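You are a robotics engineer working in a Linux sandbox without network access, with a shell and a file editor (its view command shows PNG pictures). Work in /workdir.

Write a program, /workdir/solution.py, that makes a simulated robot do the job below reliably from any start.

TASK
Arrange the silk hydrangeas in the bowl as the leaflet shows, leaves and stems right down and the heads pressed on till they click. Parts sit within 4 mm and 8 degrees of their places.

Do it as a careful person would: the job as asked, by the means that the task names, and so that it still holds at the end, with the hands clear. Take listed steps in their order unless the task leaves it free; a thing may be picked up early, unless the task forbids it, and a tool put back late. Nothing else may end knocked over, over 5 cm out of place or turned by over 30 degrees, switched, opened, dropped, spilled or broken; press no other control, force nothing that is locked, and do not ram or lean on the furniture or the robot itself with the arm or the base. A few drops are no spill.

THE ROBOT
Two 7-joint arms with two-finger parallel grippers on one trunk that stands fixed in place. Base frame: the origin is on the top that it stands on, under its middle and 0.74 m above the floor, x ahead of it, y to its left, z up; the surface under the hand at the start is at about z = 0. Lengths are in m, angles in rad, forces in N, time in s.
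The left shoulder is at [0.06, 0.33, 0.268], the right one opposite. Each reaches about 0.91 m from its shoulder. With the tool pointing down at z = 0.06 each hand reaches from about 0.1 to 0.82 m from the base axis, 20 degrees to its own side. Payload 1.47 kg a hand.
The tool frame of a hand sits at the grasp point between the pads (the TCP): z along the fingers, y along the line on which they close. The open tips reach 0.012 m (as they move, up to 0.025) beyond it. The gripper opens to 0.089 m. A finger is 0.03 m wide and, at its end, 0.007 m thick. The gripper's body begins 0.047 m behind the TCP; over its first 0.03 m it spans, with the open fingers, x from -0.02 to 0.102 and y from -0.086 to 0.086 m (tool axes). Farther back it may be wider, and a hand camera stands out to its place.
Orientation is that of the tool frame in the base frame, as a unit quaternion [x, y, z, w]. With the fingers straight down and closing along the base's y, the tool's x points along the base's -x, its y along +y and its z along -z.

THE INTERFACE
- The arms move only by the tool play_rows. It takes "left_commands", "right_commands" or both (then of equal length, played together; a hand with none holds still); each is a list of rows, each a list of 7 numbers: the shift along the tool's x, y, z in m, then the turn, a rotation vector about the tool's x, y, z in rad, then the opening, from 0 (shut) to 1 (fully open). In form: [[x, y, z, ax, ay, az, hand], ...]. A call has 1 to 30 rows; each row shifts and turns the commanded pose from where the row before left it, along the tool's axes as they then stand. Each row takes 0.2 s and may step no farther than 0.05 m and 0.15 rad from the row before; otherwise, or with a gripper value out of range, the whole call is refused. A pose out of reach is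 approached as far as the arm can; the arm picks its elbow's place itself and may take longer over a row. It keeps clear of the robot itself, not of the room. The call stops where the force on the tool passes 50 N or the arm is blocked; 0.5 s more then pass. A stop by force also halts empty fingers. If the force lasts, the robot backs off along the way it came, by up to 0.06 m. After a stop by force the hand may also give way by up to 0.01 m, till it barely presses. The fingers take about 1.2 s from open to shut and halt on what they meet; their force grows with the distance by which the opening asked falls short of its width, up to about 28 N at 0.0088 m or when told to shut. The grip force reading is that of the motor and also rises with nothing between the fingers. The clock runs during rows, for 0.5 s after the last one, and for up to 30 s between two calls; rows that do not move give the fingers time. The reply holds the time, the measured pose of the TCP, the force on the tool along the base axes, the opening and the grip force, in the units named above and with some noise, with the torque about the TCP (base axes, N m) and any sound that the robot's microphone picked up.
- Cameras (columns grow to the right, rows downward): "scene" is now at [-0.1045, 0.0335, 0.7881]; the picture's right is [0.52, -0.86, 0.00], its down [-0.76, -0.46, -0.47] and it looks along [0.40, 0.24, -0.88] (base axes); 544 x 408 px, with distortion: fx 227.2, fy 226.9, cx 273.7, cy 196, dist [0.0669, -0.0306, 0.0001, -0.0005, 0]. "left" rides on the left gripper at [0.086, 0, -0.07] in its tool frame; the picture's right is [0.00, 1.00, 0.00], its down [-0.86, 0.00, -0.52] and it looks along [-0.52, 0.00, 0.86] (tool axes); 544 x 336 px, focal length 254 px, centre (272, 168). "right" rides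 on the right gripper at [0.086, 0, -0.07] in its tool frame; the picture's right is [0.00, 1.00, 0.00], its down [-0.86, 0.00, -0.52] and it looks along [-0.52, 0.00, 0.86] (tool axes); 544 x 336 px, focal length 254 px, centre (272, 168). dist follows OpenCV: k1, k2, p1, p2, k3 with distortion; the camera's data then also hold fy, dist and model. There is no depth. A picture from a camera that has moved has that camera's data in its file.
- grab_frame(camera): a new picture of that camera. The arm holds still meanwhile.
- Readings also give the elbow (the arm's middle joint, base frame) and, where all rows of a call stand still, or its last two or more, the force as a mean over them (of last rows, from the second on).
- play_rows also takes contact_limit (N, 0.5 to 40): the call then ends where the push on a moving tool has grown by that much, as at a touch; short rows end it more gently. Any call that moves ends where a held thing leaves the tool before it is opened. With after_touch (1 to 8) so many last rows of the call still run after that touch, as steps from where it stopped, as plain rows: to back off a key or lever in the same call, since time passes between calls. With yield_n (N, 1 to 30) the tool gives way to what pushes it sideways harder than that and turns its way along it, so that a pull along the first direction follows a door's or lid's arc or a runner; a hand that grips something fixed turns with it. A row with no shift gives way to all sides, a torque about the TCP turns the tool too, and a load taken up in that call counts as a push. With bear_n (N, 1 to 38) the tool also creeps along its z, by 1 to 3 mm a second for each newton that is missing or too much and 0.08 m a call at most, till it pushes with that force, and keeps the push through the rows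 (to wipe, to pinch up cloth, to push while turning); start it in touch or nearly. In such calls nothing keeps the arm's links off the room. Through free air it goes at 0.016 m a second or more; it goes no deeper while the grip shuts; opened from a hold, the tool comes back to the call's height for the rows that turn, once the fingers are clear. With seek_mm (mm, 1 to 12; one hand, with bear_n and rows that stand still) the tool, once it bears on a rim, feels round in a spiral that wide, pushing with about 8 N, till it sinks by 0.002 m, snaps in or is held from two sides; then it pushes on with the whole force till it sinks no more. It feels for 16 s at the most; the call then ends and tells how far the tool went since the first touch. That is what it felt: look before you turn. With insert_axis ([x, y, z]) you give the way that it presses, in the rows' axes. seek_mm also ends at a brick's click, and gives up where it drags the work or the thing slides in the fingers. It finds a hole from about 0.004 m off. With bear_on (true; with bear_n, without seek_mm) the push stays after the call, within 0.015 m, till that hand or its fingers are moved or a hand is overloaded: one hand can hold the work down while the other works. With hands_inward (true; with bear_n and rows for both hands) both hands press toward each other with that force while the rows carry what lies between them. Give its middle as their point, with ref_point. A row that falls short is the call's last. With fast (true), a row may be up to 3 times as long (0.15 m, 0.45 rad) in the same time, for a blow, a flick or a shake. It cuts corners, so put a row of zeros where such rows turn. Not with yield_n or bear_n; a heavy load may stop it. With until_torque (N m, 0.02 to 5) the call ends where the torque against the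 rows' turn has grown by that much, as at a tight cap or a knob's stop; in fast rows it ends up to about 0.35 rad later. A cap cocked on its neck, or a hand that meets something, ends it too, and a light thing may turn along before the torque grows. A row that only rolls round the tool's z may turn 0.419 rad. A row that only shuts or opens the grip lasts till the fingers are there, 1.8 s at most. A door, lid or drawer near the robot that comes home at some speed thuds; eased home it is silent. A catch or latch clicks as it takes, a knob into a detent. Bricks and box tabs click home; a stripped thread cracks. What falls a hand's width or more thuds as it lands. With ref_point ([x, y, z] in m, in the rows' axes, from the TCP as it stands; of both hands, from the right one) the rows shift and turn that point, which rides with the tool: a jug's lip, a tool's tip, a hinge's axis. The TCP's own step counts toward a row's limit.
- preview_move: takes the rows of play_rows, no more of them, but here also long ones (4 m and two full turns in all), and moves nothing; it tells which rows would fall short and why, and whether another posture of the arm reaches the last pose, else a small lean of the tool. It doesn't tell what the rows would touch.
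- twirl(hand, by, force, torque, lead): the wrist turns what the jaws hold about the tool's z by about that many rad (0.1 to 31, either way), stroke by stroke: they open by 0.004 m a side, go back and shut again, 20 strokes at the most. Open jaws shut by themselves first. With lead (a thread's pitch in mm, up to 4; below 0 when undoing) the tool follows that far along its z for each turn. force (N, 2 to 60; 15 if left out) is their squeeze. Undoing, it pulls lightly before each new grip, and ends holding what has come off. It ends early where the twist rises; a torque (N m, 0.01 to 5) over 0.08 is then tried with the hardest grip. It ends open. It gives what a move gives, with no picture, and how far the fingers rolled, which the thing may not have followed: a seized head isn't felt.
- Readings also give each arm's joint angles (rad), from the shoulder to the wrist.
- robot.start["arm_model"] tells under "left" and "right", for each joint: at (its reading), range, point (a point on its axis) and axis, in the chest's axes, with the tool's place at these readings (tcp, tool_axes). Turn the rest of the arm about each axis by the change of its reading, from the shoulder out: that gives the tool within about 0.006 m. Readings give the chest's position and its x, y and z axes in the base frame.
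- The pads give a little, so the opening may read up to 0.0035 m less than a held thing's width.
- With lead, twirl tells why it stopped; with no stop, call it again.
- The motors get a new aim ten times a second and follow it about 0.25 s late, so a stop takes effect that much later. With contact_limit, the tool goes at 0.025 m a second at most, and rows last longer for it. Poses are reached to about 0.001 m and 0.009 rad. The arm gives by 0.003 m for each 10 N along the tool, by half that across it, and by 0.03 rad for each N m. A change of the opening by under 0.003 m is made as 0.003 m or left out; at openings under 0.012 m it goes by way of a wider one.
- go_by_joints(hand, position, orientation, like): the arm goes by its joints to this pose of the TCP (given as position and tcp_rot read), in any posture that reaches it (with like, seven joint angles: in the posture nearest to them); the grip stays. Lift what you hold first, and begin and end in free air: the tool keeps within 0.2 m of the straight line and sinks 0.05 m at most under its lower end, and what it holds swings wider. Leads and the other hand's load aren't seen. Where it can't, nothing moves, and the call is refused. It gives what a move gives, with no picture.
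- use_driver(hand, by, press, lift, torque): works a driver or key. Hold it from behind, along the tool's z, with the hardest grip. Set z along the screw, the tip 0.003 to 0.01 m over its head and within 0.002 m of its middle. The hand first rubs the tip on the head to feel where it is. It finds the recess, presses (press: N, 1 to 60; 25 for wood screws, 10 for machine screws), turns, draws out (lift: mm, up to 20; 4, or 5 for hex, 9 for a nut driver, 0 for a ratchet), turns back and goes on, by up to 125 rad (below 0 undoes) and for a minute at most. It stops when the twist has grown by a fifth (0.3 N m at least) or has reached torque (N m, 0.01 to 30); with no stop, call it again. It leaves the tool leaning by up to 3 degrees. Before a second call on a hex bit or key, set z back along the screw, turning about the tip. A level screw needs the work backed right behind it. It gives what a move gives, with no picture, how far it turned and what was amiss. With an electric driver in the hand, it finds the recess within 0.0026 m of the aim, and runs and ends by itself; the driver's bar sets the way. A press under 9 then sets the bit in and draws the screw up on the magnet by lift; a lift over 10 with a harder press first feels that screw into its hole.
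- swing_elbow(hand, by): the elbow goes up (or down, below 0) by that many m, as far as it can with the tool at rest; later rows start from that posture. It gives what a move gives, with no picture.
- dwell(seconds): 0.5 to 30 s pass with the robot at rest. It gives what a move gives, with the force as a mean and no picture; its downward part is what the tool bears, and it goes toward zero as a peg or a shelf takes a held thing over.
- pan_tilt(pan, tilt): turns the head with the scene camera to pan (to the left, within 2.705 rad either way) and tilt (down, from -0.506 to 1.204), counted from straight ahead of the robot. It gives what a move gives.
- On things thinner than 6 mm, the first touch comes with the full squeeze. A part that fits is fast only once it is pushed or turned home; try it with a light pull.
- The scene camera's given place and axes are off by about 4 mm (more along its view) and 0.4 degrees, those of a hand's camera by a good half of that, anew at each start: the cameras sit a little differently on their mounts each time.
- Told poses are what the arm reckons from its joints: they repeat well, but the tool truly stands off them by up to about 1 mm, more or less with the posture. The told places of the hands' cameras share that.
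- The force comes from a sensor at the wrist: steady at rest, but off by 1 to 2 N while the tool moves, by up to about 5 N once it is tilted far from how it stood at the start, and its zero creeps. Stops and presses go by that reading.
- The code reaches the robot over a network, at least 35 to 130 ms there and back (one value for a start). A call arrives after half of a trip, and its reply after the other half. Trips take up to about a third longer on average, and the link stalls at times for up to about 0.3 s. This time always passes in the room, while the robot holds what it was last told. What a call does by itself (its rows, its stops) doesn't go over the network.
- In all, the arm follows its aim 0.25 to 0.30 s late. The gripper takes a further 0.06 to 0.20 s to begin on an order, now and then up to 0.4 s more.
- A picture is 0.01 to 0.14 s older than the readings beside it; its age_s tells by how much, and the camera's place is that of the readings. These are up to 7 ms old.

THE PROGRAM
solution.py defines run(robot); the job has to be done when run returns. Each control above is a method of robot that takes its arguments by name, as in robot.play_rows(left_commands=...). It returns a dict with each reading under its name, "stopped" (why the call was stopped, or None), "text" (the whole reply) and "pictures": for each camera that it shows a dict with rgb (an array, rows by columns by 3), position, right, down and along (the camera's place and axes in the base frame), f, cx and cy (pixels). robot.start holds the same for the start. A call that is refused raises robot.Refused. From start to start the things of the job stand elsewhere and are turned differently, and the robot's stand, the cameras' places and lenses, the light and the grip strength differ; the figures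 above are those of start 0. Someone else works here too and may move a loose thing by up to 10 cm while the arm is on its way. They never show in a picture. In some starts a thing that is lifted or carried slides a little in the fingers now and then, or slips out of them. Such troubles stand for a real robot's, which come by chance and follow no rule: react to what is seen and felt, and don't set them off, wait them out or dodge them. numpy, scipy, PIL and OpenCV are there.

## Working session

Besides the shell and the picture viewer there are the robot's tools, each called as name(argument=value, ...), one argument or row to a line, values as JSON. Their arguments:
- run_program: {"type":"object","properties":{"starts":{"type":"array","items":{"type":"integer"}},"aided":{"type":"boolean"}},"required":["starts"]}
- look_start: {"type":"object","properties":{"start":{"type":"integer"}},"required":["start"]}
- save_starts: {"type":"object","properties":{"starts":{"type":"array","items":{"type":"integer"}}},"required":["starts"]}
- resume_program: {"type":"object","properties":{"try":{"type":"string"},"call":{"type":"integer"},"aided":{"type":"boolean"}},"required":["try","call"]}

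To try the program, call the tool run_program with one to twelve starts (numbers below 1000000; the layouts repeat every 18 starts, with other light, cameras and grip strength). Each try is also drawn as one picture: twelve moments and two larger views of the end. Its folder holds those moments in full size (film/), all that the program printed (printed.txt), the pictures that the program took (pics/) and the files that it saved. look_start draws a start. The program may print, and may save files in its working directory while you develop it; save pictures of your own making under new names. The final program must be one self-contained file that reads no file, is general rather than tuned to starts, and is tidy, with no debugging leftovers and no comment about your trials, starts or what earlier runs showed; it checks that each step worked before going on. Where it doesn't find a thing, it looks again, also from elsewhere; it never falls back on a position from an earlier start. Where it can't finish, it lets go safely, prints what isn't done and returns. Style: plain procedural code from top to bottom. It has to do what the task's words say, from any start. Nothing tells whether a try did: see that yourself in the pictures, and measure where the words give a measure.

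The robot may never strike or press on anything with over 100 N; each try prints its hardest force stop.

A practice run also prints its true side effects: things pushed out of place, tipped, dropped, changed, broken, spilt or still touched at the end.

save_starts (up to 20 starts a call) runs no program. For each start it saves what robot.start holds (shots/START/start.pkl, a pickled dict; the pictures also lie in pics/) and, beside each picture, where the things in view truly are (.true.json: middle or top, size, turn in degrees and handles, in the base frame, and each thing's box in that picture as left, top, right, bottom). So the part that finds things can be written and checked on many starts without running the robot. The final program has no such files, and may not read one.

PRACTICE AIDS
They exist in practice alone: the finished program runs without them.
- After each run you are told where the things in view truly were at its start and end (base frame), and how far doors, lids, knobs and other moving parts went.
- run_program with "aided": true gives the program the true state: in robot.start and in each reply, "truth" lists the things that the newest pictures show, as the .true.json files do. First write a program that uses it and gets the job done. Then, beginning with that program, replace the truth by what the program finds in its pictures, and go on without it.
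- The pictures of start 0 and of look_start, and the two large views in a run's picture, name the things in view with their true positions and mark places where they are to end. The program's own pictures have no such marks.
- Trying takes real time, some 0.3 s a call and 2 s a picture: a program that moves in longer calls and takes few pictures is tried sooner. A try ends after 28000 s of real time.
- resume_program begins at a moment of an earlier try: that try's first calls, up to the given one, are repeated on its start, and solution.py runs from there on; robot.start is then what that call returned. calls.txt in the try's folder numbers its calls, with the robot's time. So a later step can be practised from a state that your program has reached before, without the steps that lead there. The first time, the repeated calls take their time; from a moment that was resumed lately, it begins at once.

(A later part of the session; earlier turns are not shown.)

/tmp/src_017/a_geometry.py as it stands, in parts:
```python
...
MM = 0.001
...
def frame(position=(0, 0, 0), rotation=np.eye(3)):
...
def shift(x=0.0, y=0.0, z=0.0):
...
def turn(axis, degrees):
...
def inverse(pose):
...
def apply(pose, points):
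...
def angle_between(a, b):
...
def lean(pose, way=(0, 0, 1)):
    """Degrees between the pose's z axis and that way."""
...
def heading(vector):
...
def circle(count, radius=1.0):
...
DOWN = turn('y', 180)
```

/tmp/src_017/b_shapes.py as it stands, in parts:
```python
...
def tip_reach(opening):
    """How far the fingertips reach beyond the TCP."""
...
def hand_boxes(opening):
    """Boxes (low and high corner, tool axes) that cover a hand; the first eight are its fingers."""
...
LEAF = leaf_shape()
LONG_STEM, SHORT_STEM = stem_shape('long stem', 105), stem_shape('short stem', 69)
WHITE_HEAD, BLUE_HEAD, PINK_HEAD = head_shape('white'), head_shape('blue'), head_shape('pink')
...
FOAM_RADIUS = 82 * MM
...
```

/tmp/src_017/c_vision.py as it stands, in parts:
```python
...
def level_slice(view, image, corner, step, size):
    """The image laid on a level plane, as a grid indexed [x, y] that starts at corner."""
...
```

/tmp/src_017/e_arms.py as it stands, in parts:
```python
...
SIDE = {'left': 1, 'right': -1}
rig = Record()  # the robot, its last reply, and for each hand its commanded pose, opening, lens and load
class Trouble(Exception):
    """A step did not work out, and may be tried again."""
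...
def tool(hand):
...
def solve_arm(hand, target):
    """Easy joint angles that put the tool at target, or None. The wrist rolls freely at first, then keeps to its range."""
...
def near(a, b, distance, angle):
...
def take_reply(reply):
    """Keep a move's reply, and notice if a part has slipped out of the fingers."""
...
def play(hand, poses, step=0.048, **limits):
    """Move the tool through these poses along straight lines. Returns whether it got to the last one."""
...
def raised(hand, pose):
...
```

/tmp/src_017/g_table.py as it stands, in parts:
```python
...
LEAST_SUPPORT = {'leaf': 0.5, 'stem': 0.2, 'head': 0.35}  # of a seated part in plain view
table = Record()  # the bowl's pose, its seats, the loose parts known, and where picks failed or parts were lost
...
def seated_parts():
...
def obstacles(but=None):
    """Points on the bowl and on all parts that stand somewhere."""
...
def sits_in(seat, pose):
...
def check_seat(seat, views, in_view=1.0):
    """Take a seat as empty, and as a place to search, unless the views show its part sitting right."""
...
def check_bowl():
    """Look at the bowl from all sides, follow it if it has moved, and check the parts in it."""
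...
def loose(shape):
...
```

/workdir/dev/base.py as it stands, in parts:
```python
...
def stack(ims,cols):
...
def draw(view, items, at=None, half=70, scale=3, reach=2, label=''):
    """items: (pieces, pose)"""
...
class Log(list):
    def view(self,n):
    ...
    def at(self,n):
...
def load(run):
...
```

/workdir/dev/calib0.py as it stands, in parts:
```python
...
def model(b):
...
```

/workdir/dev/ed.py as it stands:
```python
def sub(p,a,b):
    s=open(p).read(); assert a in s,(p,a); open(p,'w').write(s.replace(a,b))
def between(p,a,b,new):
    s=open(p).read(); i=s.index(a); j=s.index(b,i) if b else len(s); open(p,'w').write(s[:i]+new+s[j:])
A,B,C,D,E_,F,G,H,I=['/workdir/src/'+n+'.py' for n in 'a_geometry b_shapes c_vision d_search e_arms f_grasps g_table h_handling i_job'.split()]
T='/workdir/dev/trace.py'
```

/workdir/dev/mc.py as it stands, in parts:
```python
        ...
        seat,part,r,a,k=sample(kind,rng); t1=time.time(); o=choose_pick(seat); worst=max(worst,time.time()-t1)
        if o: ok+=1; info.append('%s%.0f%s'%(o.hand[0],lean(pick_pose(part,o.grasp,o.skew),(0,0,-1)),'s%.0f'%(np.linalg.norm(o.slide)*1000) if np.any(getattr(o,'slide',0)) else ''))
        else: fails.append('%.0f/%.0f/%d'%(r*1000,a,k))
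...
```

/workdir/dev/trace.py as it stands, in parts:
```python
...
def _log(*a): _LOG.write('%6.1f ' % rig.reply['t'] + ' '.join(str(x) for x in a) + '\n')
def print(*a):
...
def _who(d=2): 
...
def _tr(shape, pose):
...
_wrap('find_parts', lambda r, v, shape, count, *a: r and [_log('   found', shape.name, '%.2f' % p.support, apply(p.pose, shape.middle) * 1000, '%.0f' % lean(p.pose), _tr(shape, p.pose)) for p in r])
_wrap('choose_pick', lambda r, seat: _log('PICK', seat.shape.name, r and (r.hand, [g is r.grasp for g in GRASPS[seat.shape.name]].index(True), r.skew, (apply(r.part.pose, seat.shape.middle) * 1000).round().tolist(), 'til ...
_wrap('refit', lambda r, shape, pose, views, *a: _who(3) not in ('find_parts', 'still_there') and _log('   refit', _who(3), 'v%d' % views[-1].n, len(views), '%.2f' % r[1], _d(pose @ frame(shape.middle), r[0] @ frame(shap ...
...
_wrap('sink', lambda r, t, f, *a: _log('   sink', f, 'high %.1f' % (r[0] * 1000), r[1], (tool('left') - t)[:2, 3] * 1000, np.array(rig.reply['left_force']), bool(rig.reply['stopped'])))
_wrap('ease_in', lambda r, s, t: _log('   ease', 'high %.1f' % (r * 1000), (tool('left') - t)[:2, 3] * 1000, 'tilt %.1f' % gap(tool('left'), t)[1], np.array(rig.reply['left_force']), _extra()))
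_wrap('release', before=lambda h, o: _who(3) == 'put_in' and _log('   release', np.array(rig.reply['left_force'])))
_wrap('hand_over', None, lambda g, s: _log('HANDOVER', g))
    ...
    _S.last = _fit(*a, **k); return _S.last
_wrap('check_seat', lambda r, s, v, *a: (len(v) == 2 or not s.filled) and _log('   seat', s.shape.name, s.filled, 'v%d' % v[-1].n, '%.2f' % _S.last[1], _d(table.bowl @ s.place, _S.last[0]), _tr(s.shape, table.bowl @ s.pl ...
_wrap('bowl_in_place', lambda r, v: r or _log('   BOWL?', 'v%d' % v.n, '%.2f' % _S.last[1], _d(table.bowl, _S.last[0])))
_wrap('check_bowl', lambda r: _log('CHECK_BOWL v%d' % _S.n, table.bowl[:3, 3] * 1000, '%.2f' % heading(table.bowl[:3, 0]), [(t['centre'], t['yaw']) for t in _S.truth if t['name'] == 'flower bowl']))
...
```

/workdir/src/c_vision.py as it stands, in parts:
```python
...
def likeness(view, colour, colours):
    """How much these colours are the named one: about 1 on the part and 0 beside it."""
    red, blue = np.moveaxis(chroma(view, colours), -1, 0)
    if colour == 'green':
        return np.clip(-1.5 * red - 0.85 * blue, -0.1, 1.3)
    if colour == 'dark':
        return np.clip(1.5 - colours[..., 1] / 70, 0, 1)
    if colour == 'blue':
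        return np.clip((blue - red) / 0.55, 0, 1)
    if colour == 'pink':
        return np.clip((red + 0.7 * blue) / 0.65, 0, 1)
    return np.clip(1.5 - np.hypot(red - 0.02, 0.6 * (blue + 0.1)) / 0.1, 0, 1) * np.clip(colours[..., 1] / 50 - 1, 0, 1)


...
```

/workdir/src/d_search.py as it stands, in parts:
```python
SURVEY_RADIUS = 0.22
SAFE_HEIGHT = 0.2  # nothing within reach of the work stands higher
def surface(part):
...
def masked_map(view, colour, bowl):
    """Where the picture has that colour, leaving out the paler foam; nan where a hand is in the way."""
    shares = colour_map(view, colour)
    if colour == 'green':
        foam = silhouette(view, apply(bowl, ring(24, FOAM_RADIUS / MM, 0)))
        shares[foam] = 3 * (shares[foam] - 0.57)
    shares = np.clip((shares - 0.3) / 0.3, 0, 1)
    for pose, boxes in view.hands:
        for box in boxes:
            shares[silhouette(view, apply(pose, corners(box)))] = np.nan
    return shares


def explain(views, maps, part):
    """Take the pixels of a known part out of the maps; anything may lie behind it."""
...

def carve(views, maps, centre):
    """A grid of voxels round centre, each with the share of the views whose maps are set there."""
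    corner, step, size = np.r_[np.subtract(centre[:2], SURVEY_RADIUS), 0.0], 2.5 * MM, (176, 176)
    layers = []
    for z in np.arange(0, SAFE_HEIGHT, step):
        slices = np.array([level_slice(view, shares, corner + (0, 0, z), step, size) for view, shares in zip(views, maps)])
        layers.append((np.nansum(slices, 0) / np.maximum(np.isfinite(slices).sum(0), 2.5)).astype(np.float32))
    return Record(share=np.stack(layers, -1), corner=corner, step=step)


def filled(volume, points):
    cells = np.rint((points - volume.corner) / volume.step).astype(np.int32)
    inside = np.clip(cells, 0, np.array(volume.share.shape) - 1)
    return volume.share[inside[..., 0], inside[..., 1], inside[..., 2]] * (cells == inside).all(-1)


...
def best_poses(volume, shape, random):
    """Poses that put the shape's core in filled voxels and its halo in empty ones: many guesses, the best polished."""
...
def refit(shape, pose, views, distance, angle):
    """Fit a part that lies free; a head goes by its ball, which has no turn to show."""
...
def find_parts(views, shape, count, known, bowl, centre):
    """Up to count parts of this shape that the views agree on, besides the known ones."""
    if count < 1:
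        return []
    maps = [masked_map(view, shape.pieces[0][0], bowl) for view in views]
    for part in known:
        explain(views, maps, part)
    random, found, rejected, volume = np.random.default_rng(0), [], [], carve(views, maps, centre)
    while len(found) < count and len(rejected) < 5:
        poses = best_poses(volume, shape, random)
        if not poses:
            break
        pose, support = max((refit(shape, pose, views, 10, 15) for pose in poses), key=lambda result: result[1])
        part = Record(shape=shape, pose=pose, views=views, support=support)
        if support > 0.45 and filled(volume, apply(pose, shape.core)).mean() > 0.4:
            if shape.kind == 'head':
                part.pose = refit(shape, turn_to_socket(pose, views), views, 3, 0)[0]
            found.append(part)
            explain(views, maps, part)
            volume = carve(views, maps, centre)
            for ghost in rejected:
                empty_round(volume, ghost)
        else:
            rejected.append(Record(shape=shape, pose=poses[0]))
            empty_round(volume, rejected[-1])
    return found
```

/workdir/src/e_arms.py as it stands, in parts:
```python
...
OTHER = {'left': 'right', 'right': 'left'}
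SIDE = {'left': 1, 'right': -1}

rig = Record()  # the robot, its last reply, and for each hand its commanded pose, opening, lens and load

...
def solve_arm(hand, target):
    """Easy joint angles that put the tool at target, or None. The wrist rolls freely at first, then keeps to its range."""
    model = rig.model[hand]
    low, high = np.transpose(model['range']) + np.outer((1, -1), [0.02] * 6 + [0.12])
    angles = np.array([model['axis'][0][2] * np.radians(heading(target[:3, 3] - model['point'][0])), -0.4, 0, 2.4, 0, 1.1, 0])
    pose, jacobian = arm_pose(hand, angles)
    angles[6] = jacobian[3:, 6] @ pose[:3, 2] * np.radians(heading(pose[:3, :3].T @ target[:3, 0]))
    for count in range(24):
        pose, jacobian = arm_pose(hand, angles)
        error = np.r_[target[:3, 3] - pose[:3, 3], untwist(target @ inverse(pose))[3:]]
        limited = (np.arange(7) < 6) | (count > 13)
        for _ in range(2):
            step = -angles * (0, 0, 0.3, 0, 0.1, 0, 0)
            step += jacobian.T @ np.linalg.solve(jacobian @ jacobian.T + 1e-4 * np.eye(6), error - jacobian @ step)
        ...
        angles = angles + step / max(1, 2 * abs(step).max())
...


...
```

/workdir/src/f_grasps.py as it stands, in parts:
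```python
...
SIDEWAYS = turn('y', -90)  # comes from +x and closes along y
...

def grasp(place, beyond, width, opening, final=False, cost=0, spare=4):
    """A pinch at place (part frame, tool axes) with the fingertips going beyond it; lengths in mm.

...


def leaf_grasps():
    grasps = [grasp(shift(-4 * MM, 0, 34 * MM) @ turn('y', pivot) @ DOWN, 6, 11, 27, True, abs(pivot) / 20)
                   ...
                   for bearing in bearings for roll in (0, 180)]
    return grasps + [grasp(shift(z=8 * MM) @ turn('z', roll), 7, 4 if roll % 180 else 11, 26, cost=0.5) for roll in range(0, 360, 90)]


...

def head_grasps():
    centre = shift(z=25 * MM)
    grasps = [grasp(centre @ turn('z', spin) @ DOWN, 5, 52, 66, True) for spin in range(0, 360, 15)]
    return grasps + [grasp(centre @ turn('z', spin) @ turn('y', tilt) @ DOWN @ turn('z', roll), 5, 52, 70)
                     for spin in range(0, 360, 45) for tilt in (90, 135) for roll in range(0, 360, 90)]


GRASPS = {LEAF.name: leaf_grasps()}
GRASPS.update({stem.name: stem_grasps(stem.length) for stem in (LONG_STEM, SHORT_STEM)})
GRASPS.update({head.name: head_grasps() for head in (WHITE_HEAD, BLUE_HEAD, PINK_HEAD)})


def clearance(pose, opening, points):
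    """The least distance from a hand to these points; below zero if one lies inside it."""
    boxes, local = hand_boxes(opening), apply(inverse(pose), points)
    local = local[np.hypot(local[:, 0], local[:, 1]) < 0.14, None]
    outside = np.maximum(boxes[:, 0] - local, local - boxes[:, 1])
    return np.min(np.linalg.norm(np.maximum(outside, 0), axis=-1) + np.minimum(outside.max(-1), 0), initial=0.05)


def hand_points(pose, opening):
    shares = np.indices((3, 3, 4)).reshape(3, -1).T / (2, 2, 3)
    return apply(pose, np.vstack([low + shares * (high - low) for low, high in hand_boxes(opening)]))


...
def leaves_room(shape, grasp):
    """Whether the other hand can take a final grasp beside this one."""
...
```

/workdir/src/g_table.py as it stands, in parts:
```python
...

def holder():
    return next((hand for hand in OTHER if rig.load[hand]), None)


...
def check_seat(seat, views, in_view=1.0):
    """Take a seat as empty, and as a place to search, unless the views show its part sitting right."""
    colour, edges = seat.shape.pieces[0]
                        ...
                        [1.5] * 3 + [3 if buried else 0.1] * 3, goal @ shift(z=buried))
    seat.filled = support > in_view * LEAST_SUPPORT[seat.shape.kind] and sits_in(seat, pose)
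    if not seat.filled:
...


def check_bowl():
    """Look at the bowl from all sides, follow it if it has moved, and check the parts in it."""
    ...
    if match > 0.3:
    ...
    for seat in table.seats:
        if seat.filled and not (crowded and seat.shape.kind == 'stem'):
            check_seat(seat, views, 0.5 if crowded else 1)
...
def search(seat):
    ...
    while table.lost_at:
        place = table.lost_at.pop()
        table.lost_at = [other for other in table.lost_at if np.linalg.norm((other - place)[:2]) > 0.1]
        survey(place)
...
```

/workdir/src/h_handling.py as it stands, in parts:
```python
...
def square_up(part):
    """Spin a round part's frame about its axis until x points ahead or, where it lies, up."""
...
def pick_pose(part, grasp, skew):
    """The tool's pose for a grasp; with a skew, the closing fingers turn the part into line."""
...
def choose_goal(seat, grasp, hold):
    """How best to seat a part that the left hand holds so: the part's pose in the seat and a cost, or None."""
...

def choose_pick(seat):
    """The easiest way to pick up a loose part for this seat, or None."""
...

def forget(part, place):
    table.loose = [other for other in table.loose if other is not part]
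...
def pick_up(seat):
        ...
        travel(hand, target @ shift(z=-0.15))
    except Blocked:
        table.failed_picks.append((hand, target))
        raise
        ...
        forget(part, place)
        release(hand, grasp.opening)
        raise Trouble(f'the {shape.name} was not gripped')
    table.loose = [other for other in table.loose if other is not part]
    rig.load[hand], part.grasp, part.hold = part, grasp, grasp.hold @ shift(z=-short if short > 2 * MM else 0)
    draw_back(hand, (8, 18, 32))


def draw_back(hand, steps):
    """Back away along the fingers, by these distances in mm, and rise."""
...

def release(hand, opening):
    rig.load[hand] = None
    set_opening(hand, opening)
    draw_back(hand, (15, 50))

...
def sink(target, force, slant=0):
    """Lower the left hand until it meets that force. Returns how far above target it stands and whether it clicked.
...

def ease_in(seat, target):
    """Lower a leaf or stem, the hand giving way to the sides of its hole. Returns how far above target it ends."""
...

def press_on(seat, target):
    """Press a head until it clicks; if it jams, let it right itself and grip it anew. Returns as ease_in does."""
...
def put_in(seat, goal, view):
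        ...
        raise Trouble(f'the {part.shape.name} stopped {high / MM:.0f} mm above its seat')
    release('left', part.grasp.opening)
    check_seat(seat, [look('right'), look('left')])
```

```bash
cd /workdir; cat > /tmp/e.py <<'EOF'
exec(open('/workdir/dev/ed.py').read())
sub(C,"        return np.clip(-1.5 * red - 0.85 * blue, -0.1, 1.3)\n","        return np.interp(-1.5 * red - 0.85 * blue, (-0.1, 0.63, 0.85, 1.3), (-0.1, 0.63, 1.1, 1.45)).astype(np.float32)\n")
sub(D,"3 * (shares[foam] - 0.57)","2 * (shares[foam] - 0.55)")
EOF
python3 /tmp/e.py; python3 dev/u22.py 018_start77:74:short_stem:1 018_start77:87:short_stem:2 018_start79:81:short_stem:1 018_start86:115:short_stem:1; cat > dev/u23.py <<'EOF'
exec(open('/workdir/dev/base.py').read())
L=load('018_start77'); ims=[]
for n0 in (74,87):
    L.at(n0); views=[L.view(k) for k in range(n0,n0+4)]
    P=find_parts(views,SHORT_STEM,2,table.loose+seated_parts(),table.bowl,np.array([.33,.3,0]))
    ims+=[draw(v,[(p.shape.pieces,p.pose) for p in P],np.array([.355,.29,.08]),half=45,scale=3.5) for v in views]
cv2.imwrite('/workdir/dev/v.png',stack(ims,4))
EOF
python3 dev/u23.py
```

```text
018_start77:74:short_stem:1 4 0.9s [] supports 0.27 0.28 0.32 0.28 0.31 0.25 0.34 0.35 0.28 0.26 0.37 0.30 0.43 0.39 0.35 0.38 0.30 0.41 0.23 0.30
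018_start77:87:short_stem:2 4 1.0s [('0.49', [371.0, 292.0, 79.0], 86, array([ 0.9,  0.1, -0.3]))] supports 0.44 0.38 0.25 0.44 0.27 0.36 0.39 0.31 0.49 0.40 0.37 0.46 0.28 0.34 0.31 0.23 0.21 0.24 0.22 0.23 0.21 0.39 0.24 0.26
018_start79:81:short_stem:1 4 0.8s [] supports 0.27 0.28 0.28 0.31 0.34 0.38 0.34 0.33 0.24 0.26 0.19 0.25 0.21 0.28 0.33 0.21 0.32 0.26 0.23 0.30
018_start86:115:short_stem:1 4 0.4s [] supports 0.39 0.38 0.39 0.24 0.24 0.25 0.23
```

View /workdir/dev/v.png

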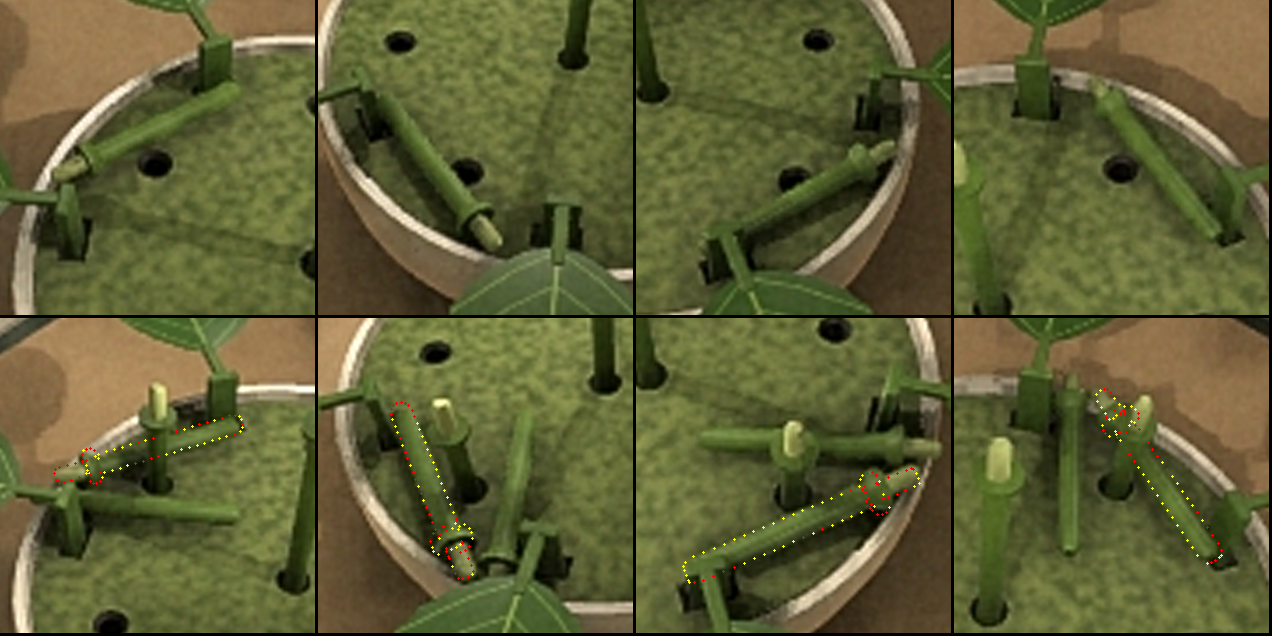

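```bash
cd /workdir; cat > dev/u24.py <<'EOF'
exec(open('/workdir/dev/base.py').read())
L=load('018_start77'); shape=SHORT_STEM
def truths(n):
    out=[]
    for t in L[n+1]['truth']:
        if t['name']=='short stem' and t['tilt']>60:
            out.append(np.array(t['centre']))
    return out
for n0 in (74,87):
    L.at(n0); views=[L.view(k) for k in range(n0,n0+4)]
    maps=[masked_map(v,'green',table.bowl) for v in views]
    for p in table.loose+seated_parts(): explain(views,maps,p)
    vol=carve(views,maps,np.array([.33,.3,0]))
    print(n0,truths(n0))
    for mode in (0,1):
        if mode:
            cells=np.argwhere(vol.share>0); q=vol.corner+cells*vol.step-table.bowl[:3,3]
            vol.share[tuple(cells[(np.hypot(q[:,0],q[:,1])<FOAM_RADIUS)&(q[:,2]<0.001)&(q[:,2]>-0.03)].T)]=0
        for pose in best_poses(vol,shape,np.random.default_rng(0)):
            for sl in ((10,15),(3,5)):
                p,s=refit(shape,pose,views,*sl)
                print('  ',mode,sl,apply(pose,(0,0,.0345))*1000,'%.0f %.0f'%(lean(pose),heading(pose[:3,2])),'fill %.2f halo %.2f'%(filled(vol,apply(pose,shape.core)).mean(),filled(vol,apply(pose,shape.halo)).mean()),'->',apply(p,(0,0,.0345))*1000,'%.0f %.0f'%(lean(p),heading(p[:3,2])),'sup %.2f fill %.2f'%(s,filled(vol,apply(p,shape.core)).mean()))
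EOF
python3 dev/u24.py
```

```text
74 [array([0.4, 0.3, 0.1])]
   0 (10, 15) [545.4 477.7  30.9] 95 -96 fill 0.90 halo 0.07 -> [547.5 476.1  28.5] 91 -96 sup 0.31 fill 0.55
   0 (3, 5) [545.4 477.7  30.9] 95 -96 fill 0.90 halo 0.07 -> [547.3 476.3  28.8] 92 -97 sup 0.32 fill 0.63
   0 (10, 15) [544.2 474.8  36.3] 101 89 fill 0.91 halo 0.13 -> [544.5 473.2  35.7] 100 94 sup 0.26 fill 0.84
   0 (3, 5) [544.2 474.8  36.3] 101 89 fill 0.91 halo 0.13 -> [544.  473.9  35.7] 102 90 sup 0.24 fill 0.85
   0 (10, 15) [539.6 482.9  41.4] 124 74 fill 0.88 halo 0.10 -> [538.2 484.8  39.2] 127 76 sup 0.37 fill 0.76
   0 (3, 5) [539.6 482.9  41.4] 124 74 fill 0.88 halo 0.10 -> [538.3 484.6  39.2] 126 77 sup 0.38 fill 0.76
   0 (10, 15) [545.7 474.3  32.7] 90 85 fill 0.85 halo 0.05 -> [547.9 477.4  28.2] 90 81 sup 0.28 fill 0.45
   0 (3, 5) [545.7 474.3  32.7] 90 85 fill 0.85 halo 0.05 -> [545.2 475.2  30.8] 89 84 sup 0.24 fill 0.79
   1 (10, 15) [545.5 473.6  31.8] 92 -96 fill 0.87 halo 0.00 -> [547.4 476.2  28.7] 91 -96 sup 0.33 fill 0.61
   1 (3, 5) [545.5 473.6  31.8] 92 -96 fill 0.87 halo 0.00 -> [546.7 475.5  29.5] 91 -96 sup 0.32 fill 0.71
   1 (10, 15) [547.3 474.5  34.6] 94 90 fill 0.85 halo 0.00 -> [544.8 475.8  34.1] 101 90 sup 0.23 fill 0.77
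   1 (3, 5) [547.3 474.5  34.6] 94 90 fill 0.85 halo 0.00 -> [546.1 474.7  35.2] 98 92 sup 0.22 fill 0.84
   1 (10, 15) [546.8 476.7  30.2] 84 88 fill 0.84 halo 0.00 -> [549.9 480.6  26.9] 90 79 sup 0.32 fill 0.29
   1 (3, 5) [546.8 476.7  30.2] 84 88 fill 0.84 halo 0.00 -> [545.8 478.4  30.5] 84 86 sup 0.24 fill 0.77
   1 (10, 15) [545.9 474.5  37.6] 102 95 fill 0.89 halo 0.10 -> [546.9 474.3  37.4] 103 99 sup 0.31 fill 0.65
   1 (3, 5) [545.9 474.5  37.6] 102 95 fill 0.89 halo 0.10 -> [546.6 474.3  38.1] 104 97 sup 0.33 fill 0.75
87 [array([0.4, 0.3, 0.1]), array([0.4, 0.3, 0.1])]
   0 (10, 15) [545.8 479.9  29.5] 92 -96 fill 0.91 halo 0.00 -> [546.5 479.4  29.4] 89 -97 sup 0.34 fill 0.77
   0 (3, 5) [545.8 479.9  29.5] 92 -96 fill 0.91 halo 0.00 -> [546.5 479.6  29.7] 90 -97 sup 0.34 fill 0.77
   0 (10, 15) [542.4 474.5  40.4] 100 85 fill 0.93 halo 0.08 -> [540.3 475.2  43.8] 106 82 sup 0.27 fill 0.83
   0 (3, 5) [542.4 474.5  40.4] 100 85 fill 0.93 halo 0.08 -> [540.4 475.8  42.4] 105 84 sup 0.25 fill 0.86
   0 (10, 15) [543.8 474.   34.1] 88 90 fill 0.91 halo 0.05 -> [544.2 476.7  31.4] 91 84 sup 0.27 fill 0.82
   0 (3, 5) [543.8 474.   34.1] 88 90 fill 0.91 halo 0.05 -> [544.2 473.2  31. ] 85 87 sup 0.27 fill 0.82
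   0 (10, 15) [545.6 477.6  36.4] 102 96 fill 0.93 halo 0.13 -> [545.8 475.8  37.9] 106 95 sup 0.31 fill 0.87
   0 (3, 5) [545.6 477.6  36.4] 102 96 fill 0.93 halo 0.13 -> [545.7 477.8  36.6] 106 97 sup 0.31 fill 0.87
   1 (10, 15) [542.1 474.6  37.9] 101 84 fill 0.92 halo 0.05 -> [543.3 477.3  34.5] 102 89 sup 0.29 fill 0.83
   1 (3, 5) [542.1 474.6  37.9] 101 84 fill 0.92 halo 0.05 -> [542.4 474.8  37.2] 102 86 sup 0.21 fill 0.89
   1 (10, 15) [545.1 479.8  35.5] 83 -95 fill 0.92 halo 0.07 -> [541.9 475.6  41. ] 75 -99 sup 0.28 fill 0.84
   1 (3, 5) [545.1 479.8  35.5] 83 -95 fill 0.92 halo 0.07 -> [544.7 479.   33.8] 81 -96 sup 0.19 fill 0.87
   1 (10, 15) [546.  477.   37.2] 100 92 fill 0.92 halo 0.14 -> [545.5 473.8  38.9] 100 101 sup 0.32 fill 0.74
   1 (3, 5) [546.  477.   37.2] 100 92 fill 0.92 halo 0.14 -> [546.7 475.2  37.3] 105 96 sup 0.30 fill 0.77
   1 (10, 15) [543.3 474.2  33.6] 86 82 fill 0.86 halo 0.05 -> [543.  474.8  32.3] 89 81 sup 0.26 fill 0.84
   1 (3, 5) [543.3 474.2  33.6] 86 82 fill 0.86 halo 0.05 -> [542.6 474.4  32.6] 88 82 sup 0.25 fill 0.80
```

```bash
cd /workdir; python3 - <<'EOF'
import json,glob
for s in range(18):
    for f in glob.glob(f'shots/{s}/pics/*scene*.true.json'):
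        d=json.load(open(f)); d=d if isinstance(d,list) else d.get('things',d)
        for t in d:
            if t['name']=='leaflet': print(s,{k:v for k,v in t.items() if k in('centre','size','yaw','tilt','foot_top_z')})
EOF
cat > /tmp/e.py <<'EOF'
exec(open('/workdir/dev/ed.py').read())
between(D,"def carve(","def filled(",'''def at_leaflet(bowl, points):
    """Which of these points lie in the space left to the leaflet, which leans on the wall behind the bowl."""
    x, y, z = np.transpose(points - bowl[:3, 3])
    return (x > 0.27 + 0.7 * z) & (abs(y - 0.06) < 0.24)


def carve(views, maps, bowl, centre):
    """A grid of voxels round centre, each with the share of the views whose maps are set there, if a part can be there."""
    corner, step, size = np.r_[np.subtract(centre[:2], SURVEY_RADIUS), 0.0], 2.5 * MM, (176, 176)
    layers = []
    for z in np.arange(0, SAFE_HEIGHT, step):
        slices = np.array([level_slice(view, shares, corner + (0, 0, z), step, size) for view, shares in zip(views, maps)])
        layers.append((np.nansum(slices, 0) / np.maximum(np.isfinite(slices).sum(0), 2.5)).astype(np.float32))
    share = np.stack(layers, -1)
    cells = np.argwhere(share > 0.3)
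    points = corner + cells * step
    in_foam = (np.linalg.norm(points - bowl[:3, 3], axis=1) < 0.9 * FOAM_RADIUS) & (points[:, 2] < bowl[2, 3] - 2 * MM)
    share[tuple(cells[in_foam | at_leaflet(bowl, points)].T)] = 0
    return Record(share=share, corner=corner, step=step)


''')
sub(D,"carve(views, maps, centre)","carve(views, maps, bowl, centre)")
EOF
python3 /tmp/e.py; sed -i 's/carve(views,maps,np/carve(views,maps,table.bowl,np/; s/for mode in (0,1)/for mode in (0,)/; s/print(n0,truths(n0))/print(n0,np.array(truths(n0))*1000)/' dev/u24.py; python3 dev/u24.py;  python3 dev/u22.py 018_start77:74:short_stem:1 018_start77:87:short_stem:2 018_start79:81:short_stem:1 018_start86:115:short_stem:1
```

```text
10 {'centre': [0.626, 0.335, 0.133], 'size': [0.42, 0.193, 0.265], 'yaw': -89.0, 'tilt': 0, 'foot_top_z': [0.0, 0.265]}
14 {'centre': [0.632, 0.371, 0.133], 'size': [0.42, 0.193, 0.265], 'yaw': -90.0, 'tilt': 0, 'foot_top_z': [0.0, 0.265]}
17 {'centre': [0.63, 0.348, 0.133], 'size': [0.42, 0.193, 0.265], 'yaw': -90.0, 'tilt': 0, 'foot_top_z': [0.0, 0.265]}
74 [[364. 282.  79.]]
   0 (10, 15) [363.9 278.6  77.4] 88 64 fill 0.81 halo 0.07 -> [364.2 279.3  77.3] 96 66 sup 0.44 fill 0.75
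   0 (3, 5) [363.9 278.6  77.4] 88 64 fill 0.81 halo 0.07 -> [364.2 279.   77.3] 94 67 sup 0.44 fill 0.76
   0 (10, 15) [369.4 287.7  77.7] 91 -114 fill 0.77 halo 0.04 -> [368.2 286.7  74.2] 86 -112 sup 0.37 fill 0.64
   0 (3, 5) [369.4 287.7  77.7] 91 -114 fill 0.77 halo 0.04 -> [368.5 287.3  74.6] 87 -112 sup 0.38 fill 0.67
   0 (10, 15) [368.8 291.4  74. ] 77 -111 fill 0.79 halo 0.09 -> [370.2 291.9  74.2] 81 -114 sup 0.35 fill 0.75
   0 (3, 5) [368.8 291.4  74. ] 77 -111 fill 0.79 halo 0.09 -> [369.  290.1  74.9] 79 -115 sup 0.38 fill 0.74
   0 (10, 15) [363.6 278.6  79.5] 101 66 fill 0.79 halo 0.10 -> [364.9 279.9  76.4] 97 66 sup 0.42 fill 0.79
   0 (3, 5) [363.6 278.6  79.5] 101 66 fill 0.79 halo 0.10 -> [364.1 279.2  77.6] 99 66 sup 0.43 fill 0.70
87 [[353. 303.  79.]
 [366. 283.  79.]]
   0 (10, 15) [539.  469.7  40.7] 96 90 fill 0.87 halo 0.06 -> [538.2 469.9  42.8] 99 90 sup 0.23 fill 0.83
   0 (3, 5) [539.  469.7  40.7] 96 90 fill 0.87 halo 0.06 -> [538.2 469.6  42.3] 98 90 sup 0.23 fill 0.80
   0 (10, 15) [539.8 472.   41.5] 85 -89 fill 0.84 halo 0.05 -> [539.8 466.4  45.1] 80 -96 sup 0.31 fill 0.75
   0 (3, 5) [539.8 472.   41.5] 85 -89 fill 0.84 halo 0.05 -> [541.6 469.8  42.3] 81 -94 sup 0.25 fill 0.75
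   0 (10, 15) [539.9 467.7  38.6] 75 85 fill 0.79 halo 0.09 -> [537.3 465.4  41.7] 69 85 sup 0.16 fill 0.67
   0 (3, 5) [539.9 467.7  38.6] 75 85 fill 0.79 halo 0.09 -> [538.5 467.7  40.2] 74 83 sup 0.13 fill 0.74
   0 (10, 15) [532.3 433.2  57.7] 120 71 fill 0.77 halo 0.06 -> [530.1 431.6  60. ] 117 67 sup 0.32 fill 0.70
   0 (3, 5) [532.3 433.2  57.7] 120 71 fill 0.77 halo 0.06 -> [531.  432.8  59.1] 118 68 sup 0.30 fill 0.73
018_start77:74:short_stem:1 4 0.4s [('0.48', [361.0, 274.0, 78.0], 90, array([ 0.8,  0.9, -1.2]))] supports 0.41 0.42 0.39 0.48
018_start77:87:short_stem:2 4 0.6s [('0.49', [338.0, 292.0, 78.0], 94, array([-7.4, -4.9, -0.5])), ('0.48', [370.0, 290.0, 78.0], 90, array([ 0.3, -2. , -0.8]))] supports 0.49 0.44 0.40 0.37 0.48 0.25 0.32 0.43
018_start79:81:short_stem:1 4 0.8s [] supports 0.22 0.24 0.24 0.21 0.24 0.35 0.25 0.36 0.35 0.35 0.35 0.33 0.32 0.23 0.22 0.22 0.19 0.23 0.36 0.28
018_start86:115:short_stem:1 4 0.5s [] supports 0.39 0.40 0.35 0.30 0.23 0.28 0.23 0.26
```

```bash
cd /workdir; cat > /tmp/e.py <<'EOF'
exec(open('/workdir/dev/ed.py').read())
sub(D,"x > 0.27 + 0.7 * z","x > 0.26 + 0.7 * z")
sub(D,"len(rejected) < 5","len(rejected) < 8")
sub(D,"        if support > 0.45 and filled(","        on_foam = np.linalg.norm(apply(pose, shape.middle) - bowl[:3, 3]) < FOAM_RADIUS\n        if support > (0.38 if on_foam else 0.45) and filled(")
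# wall
sub(E_,"SIDE = {'left': 1, 'right': -1}\n","SIDE = {'left': 1, 'right': -1}\nWRIST, WRIST_LIMIT = (0, 0, -0.26), 0.665  # the wrist in the tool's axes, and how far toward the wall it may go\n")
sub(E_,"    model = rig.model[hand]\n    low, high","    if apply(target, WRIST)[0] > WRIST_LIMIT:\n        return None\n    model = rig.model[hand]\n    low, high")
# grasps
between(F,"def grasp(place","def leaf_grasps",'''def grasp(place, beyond, width, opening, final=False, cost=0, spare=4, aside=0):
    """A pinch at place (part frame, tool axes), so far aside on the pads, with the fingertips going beyond it; in mm.

    hold is the tool's pose in the part's frame; a final grasp is one with which the part can be put in.
    It still holds if the fingers stop short by what it has to spare."""
    pinch = shift(aside * MM, 0, tip_reach(width * MM) - beyond * MM)
    return Record(hold=place @ inverse(pinch), pinch=pinch, width=width * MM, opening=opening * MM,
                  final=final, cost=cost, spare=spare * MM)


def clearance(pose, opening, points):
    """The least distance from a hand to these points; below zero if one lies inside it."""
    boxes, local = hand_boxes(opening), apply(inverse(pose), points)
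    local = local[np.hypot(local[:, 0], local[:, 1]) < 0.14, None]
    outside = np.maximum(boxes[:, 0] - local, local - boxes[:, 1])
    return np.min(np.linalg.norm(np.maximum(outside, 0), axis=-1) + np.minimum(outside.max(-1), 0), initial=0.05)


def feasible(shape, grasps):
    """Those of the grasps in which the hand meets the part only where it pinches it."""
    points = surface(Record(shape=shape, pose=np.eye(4)))
    return [each for each in grasps if all(clearance(each.hold, gape, points) > 0 for gape in (each.width + 2 * MM, each.opening))]


''')
between(F,"    return grasps + [grasp(shift(z=8 * MM)","def head_grasps",'''    return grasps + feasible(LEAF, [
        grasp(shift(z=z * MM) @ turn('z', roll) @ turn('y', pitch), 7 - abs(pitch) / 30, 4 if roll % 180 else 11, 26,
              cost=0.5 + abs(pitch) / 60)
        for z, pitches in ((8, (0, 35, -35, 70, -70)), (24, (100, -100, 135, -135))) for pitch in pitches for roll in range(0, 360, 90)])


def stem_grasps(stem):
    length = stem.length / MM
    grasps = [grasp(shift(z=(length - 13.5) * MM) @ turn('z', spin) @ DOWN, 15.5, 12, 27, True) for spin in range(0, 360, 30)]
    grasps += [grasp(shift(z=z * MM) @ turn('z', spin) @ SIDEWAYS @ turn('z', roll), 2.5, width, 26, cost=spin % 180 / 200)
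               for z, width in ((13, 7), (length - 12, 12)) for spin in range(0, 360, 45) for roll in (0, 180)]
    grasps += [grasp(shift(z=10 * MM) @ turn('z', roll), 10, 7, 26) for roll in range(0, 360, 90)]
    return grasps + feasible(stem, [
        grasp(shift(z=z * MM) @ SIDEWAYS @ turn('z', roll) @ turn('y', pitch), 2.5, width, width + 10, cost=1, aside=aside)
        for z, width in [(z, 7) for z in np.arange(5, length - 20, 10)] + [(length - 13.5, 12)] for roll in (0, 180)
        for pitch, aside in ((0, -9), (0, 9), (25, -11), (-25, 11), (50, -11), (-50, 11))])


''')
between(F,"GRASPS = {LEAF.name","def hand_points",'''GRASPS = {LEAF.name: leaf_grasps()}
GRASPS.update({stem.name: stem_grasps(stem) for stem in (LONG_STEM, SHORT_STEM)})
GRASPS.update({head.name: head_grasps() for head in (WHITE_HEAD, BLUE_HEAD, PINK_HEAD)})


def grasps_for(part):
    """The grasps for a loose part. A head can also be taken from above however it lies, but not by its socket."""
    if part.shape.kind != 'head':
        return GRASPS[part.shape.name]
    middle = inverse(part.pose) @ frame(apply(part.pose, part.shape.middle))
    places = [middle @ DOWN @ turn('z', roll) @ turn('x', sideways) @ turn('y', pitch) for roll in range(0, 360, 15)
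              for sideways, pitch in ((0, 0), (0, 25), (0, -25), (0, 50), (0, -50), (25, 0), (-25, 0))]
    return [each for each in GRASPS[part.shape.name] if each.final] + [
        grasp(place, 5, 52, 64) for place in places if abs(place[2, 1]) < 0.7]


''')
sub(F,'''    return grasps + [grasp(centre @ turn('z', spin) @ turn('y', tilt)''','''    return grasps + [grasp(centre @ turn('z', spin) @ turn('y', tilt)''')
between(H,"def choose_pick(seat):","def forget(",'''def from_bowl(points):
    """How near these points come to the bowl's axis."""
    return np.hypot(*(np.reshape(points, (-1, 3)) - table.bowl[:3, 3])[:, :2].T).min()


def choose_pick(seat):
    """The easiest way to pick up a loose part for this seat, or None. A part at the bowl goes first, before it is shut in."""
    shape, options = seat.shape, []
    for part in loose(shape):
        square_up(part)
        urgency = 12 if from_bowl(surface(part)) < 0.15 else 0
        for grasp, skew in product(grasps_for(part), (0, -10, 10, -20, 20) if shape is LEAF else (0,)):
            pose = pick_pose(part, grasp, skew)
            tilt = lean(pose, (0, 0, -1))
            if tilt < 60:
                cost = grasp.cost + abs(skew) / 15 + angle_between(pose[:3, 0], (1, 0, 0)) / 180 - pose[1, 3] / 4 - urgency
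                for hand, detour in [('left', 0)] if grasp.final else [('right', 2.5), ('left', 6)]:
                    awkward = tilt / (20 if SIDE[hand] * pose[1, 3] > -0.05 else 13)
                    failures = sum(used == hand and near(pose, tried, 25 * MM, 30) for used, tried in table.failed_picks)
                    options.append((cost + detour + awkward + 3 * failures, Record(hand=hand, part=part, grasp=grasp, skew=skew)))
    best, least, around = None, np.inf, {id(part): obstacles(but=part) for part in loose(shape)}
    for cost, option in sorted(options, key=lambda pair: pair[0]):
        if cost >= least:
            break
        hand, part, grasp = option.hand, option.part, option.grasp
        pose, points = pick_pose(part, grasp, option.skew), around[id(part)]
        way = [pose @ shift(z=-back) for back in (0, 0.03, 0.06, 0.1, 0.15)]
        height = hand_points(pose, grasp.opening)[:, 2].min() - max(0, surface(part)[:, 2].min())
        if height < -2 * MM or clearance(pose, grasp.width, points) < -2 * MM:
            continue
        room = min(clearance(stop, grasp.opening, points) for stop in way)
        cost += max(0, 6 - room / MM) / 3 + max(0, 25 - height / MM) / 15
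        if cost >= least or room < -2 * MM or hand == 'right' and not leaves_room(shape, grasp):
            continue
        if grasp.final and shape is LEAF:
            goal = choose_goal(seat, grasp, grasp.hold)
            cost += goal.cost if goal else 8
        if (cost < least and not any(at_leaflet(table.bowl, hand_points(stop, grasp.opening)).any() for stop in way)
                and all(solve_arm(hand, stop) is not None for stop in (pose, raised(hand, way[-1])))):
            best, least, option.tight = option, cost, room < 6 * MM
    return best


def way_out(part, pose):
    """The first leg for a hand at pose that takes a part out from under the bowl and its leaves, so that it can be lifted."""
    body, points = surface(part), obstacles()
    things = cKDTree(points)

    def cost(leg):
        steps = [leg * share for share in (0.2, 0.4, 0.6, 0.8)] + [leg + (0, 0, rise) for rise in np.arange(0, 0.1, 0.008)]
        brushes = sum(things.query(body + step, distance_upper_bound=3.5 * MM)[0].min() < 1 for step in steps)
        knocks = sum(clearance(frame(step) @ pose, part.grasp.width, points) < 1 * MM for step in steps[1::2])
        return brushes + 4 * knocks + np.linalg.norm(leg[:2]) / 0.03

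    legs = [-back * pose[:3, 2] for back in (0.03, 0.06, 0.1)]
    return min(legs + [np.r_[way * length, 4 * MM] for length in (0.025, 0.05, 0.08) for way in circle(12)], key=cost)


''')
sub(H,"    except Blocked:\n        table.failed_picks","    except Trouble:\n        table.failed_picks")
sub(H,"        release(hand, grasp.opening)\n        raise Trouble(f'the {shape.name} was not gripped')","        release(hand, grasp.opening, 120)\n        raise Trouble(f'the {shape.name} was not gripped')")
sub(H,'''    draw_back(hand, (8, 18, 32))
''','''    if from_bowl(surface(part)) < 0.17:
        play(hand, [frame(way_out(part, target)) @ rig.aim[hand]], contact_limit=6)
        play(hand, [raised(hand, rig.aim[hand])], step=0.015)
    else:
        draw_back(hand, (8, 18, 32))
''')
sub(H,"def release(hand, opening):","def release(hand, opening, back=50):")
sub(H,"draw_back(hand, (15, 50))","draw_back(hand, (15, back))")
between(H,"def ease_in(seat, target):","def press_on(",'''def ease_in(target):
    """Lower a leaf or stem, the hand giving way to the sides of its hole. Returns how far above target it ends."""
    sink(target, 5)
    take_reply(rig.robot.play_rows(left_commands=[[0] * 7] * 15, bear_n=8, yield_n=1, insert_axis=(-tool('left')[2, :3]).tolist()))
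    rig.aim['left'] = shift(z=-2 * MM) @ tool('left')
    return tool('left')[2, 3] - target[2, 3]


''')
sub(H,"ease_in(seat, target)","ease_in(target)")
sub(H,"    release('left', part.grasp.opening)\n    check_seat(","    release('left', part.grasp.opening)\n    seat.filled = True\n    check_seat(")
# bookkeeping
sub(G,'"""Take a seat as empty, and as a place to search, unless the views show its part sitting right."""','"""Take a seat as filled only if the views show its part sitting right; one that has gone is searched for there."""')
between(G,"    seat.filled = support > in_view","def check_bowl",'''    filled_now = support > in_view * LEAST_SUPPORT[seat.shape.kind] and sits_in(seat, pose)
    if seat.filled and not filled_now:
        table.lost_at.append(goal[:3, 3])
    seat.filled = filled_now
    table.loose = [part for part in table.loose if not (filled_now and part.shape is seat.shape and near(part.pose, pose, 8 * MM, 180))]


''')
sub(G,"        if seat.filled and not (crowded and seat.shape.kind == 'stem'):","        if {'leaf': True, 'stem': not crowded, 'head': seat.filled}[seat.shape.kind]:")
sub(G,'''        place = table.lost_at.pop()
''','''        place = table.lost_at[-1]
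        if from_bowl(place) < 0.12:
            check_bowl()
''')
between(H,"def from_bowl(points):","def choose_pick","")
sub(G,"def holder():",'''def from_bowl(points):
    """How near these points come to the bowl's axis."""
    return np.hypot(*(np.reshape(points, (-1, 3)) - table.bowl[:3, 3])[:, :2].T).min()


def holder():''')
sub(T,"lambda r, s, t: _log('   ease'","lambda r, t: _log('   ease'")
sub(T,"lambda h, o: _who(3)","lambda h, *o: _who(3)")
sub(T,"[g is r.grasp for g in GRASPS[seat.shape.name]].index(True)","([g is r.grasp for g in GRASPS[seat.shape.name]] + [True]).index(True)")
sub(T,"(len(v) == 2 or not s.filled) and","(_who(3) != 'check_bowl' or (s.filled != _S.was) or s.filled and _S.last[1] < 0.3) and")
sub(T,"_tr(s.shape, table.bowl @ s.place)))\n","_tr(s.shape, table.bowl @ s.place)), before=lambda s, *a: setattr(_S, 'was', s.filled))\n_wrap('way_out', lambda r, *a: _log('   way_out', r * 1000))\n")
sub('/workdir/dev/mc.py',"if o: ok+=1;","if o: part.grasp=o.grasp; table.loose=[]; t1=time.time(); o.slide=way_out(part,pick_pose(part,o.grasp,o.skew))[:2]; worst=max(worst,time.time()-t1); ok+=1;")
EOF
python3 /tmp/e.py; python3 - <<'EOF'
import time; t=time.time()
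exec(open('/workdir/dev/base.py').read())
print({k:len(v) for k,v in GRASPS.items()}, time.time()-t)
for g in GRASPS['short stem'][48:54]: print(g.hold[:3,3]*1000, g.hold[:3,2], inverse(g.hold)[:3,2], (hand_points(turn('y',-90)@g.hold,g.opening)[:,2].min()*1000).round(1))
EOF
python3 dev/mc.py 30 leafup leaf45 leaf90 stemboard stemfoam headboard headfoam
```

```text
{'leaf': 46, 'long stem': 154, 'short stem': 112, 'white head': 88, 'blue head': 88, 'pink head': 88} 0.4958932399749756
[22.  0. 14.] [-1.  0.  0.] [1. 0. 0.] -2.8
[22.  0. -4.] [-1.  0.  0.] [1. 0. 0.] -2.8
[24.6  0.   5.7] [-0.9  0.   0.4] [0.9 0.  0.4] -4.3
[24.6  0.   4.3] [-0.9  0.  -0.4] [ 0.9  0.  -0.4] -4.3
[22.6  0.  -4.8] [-0.6  0.   0.8] [0.6 0.  0.8] -4.9
[22.6  0.  14.8] [-0.6  0.  -0.8] [ 0.6  0.  -0.8] -21.2
leafup 26 of 30 worst 0.6s fails 131/213/2 102/184/5 142/99/5 124/137/3 | ok r5s3 l5s3 r12s6 r5s3 l5s50 l5s3 l5s3 r5s9 l5s25 r5s9 r5s25 l5s3 l41s50 r5s25 r5s3 l5s3
leaf45 28 of 30 worst 0.7s fails 107/259/5 143/135/4 | ok l47s22 l30s15 l37s18 l40s19 l57s50 l23s12 l18s9 l37s50 l18s25 l23s12 l31s15 l56s50 r54s49 l45s25 l40s25 l59s25
leaf90 23 of 30 worst 0.4s fails 166/184/0 122/109/5 144/212/5 145/135/4 143/135/4 148/164/2 119/131/5 | ok l12s6 l28s14 l21s11 l6s3 l6s3 l35s50 l6s11 l16s8 l6s3 l21s50 l6s3 l4s50 l6s3 l6s3 l21s11 l6s3
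stemboard 15 of 30 worst 1.2s fails 145/147/7 149/194/7 110/109/12 98/261/12 82/58/9 116/330/11 85/184/12 89/295/11 135/99/12 92/259/12 112/54/9 86/299/11 96/64/10 113/137/10 | ok r2s1 l2s25 l48s22 l2s25 l2s2 l2s25 r27s45 l48s22 l2s1 r27s25 l48s50 l48s25 r27s50 l2s3 l2s1
stemfoam 28 of 30 worst 2.1s fails 36/131/12 36/72/11 | ok r23s12 r2s1 l2s1 r2s1 r2s1 r23s12 l23s23 r2s1 l2s1 l2s1 r2s2 r23s23 l2s1 l2s1 l2s2 r2s1
headboard 30 of 30 worst 3.9s fails | ok l50s23 l50s23 r0s25 l25s13 l50s46 l0s25 l25s25 r0s0 l50s25 r0s0 l0s0 l25s13 l0s25 r0s0 l54s25 l0s0
headfoam 28 of 30 worst 2.7s fails 31/247/16 35/91/14 | ok r25s42 r25s42 r0s0 l0s0 r25s42 r25s42 l0s0 r25s42 r25s42 r25s42 r25s42 r25s42 l25s42 l25s42 r25s42 r50s77
```

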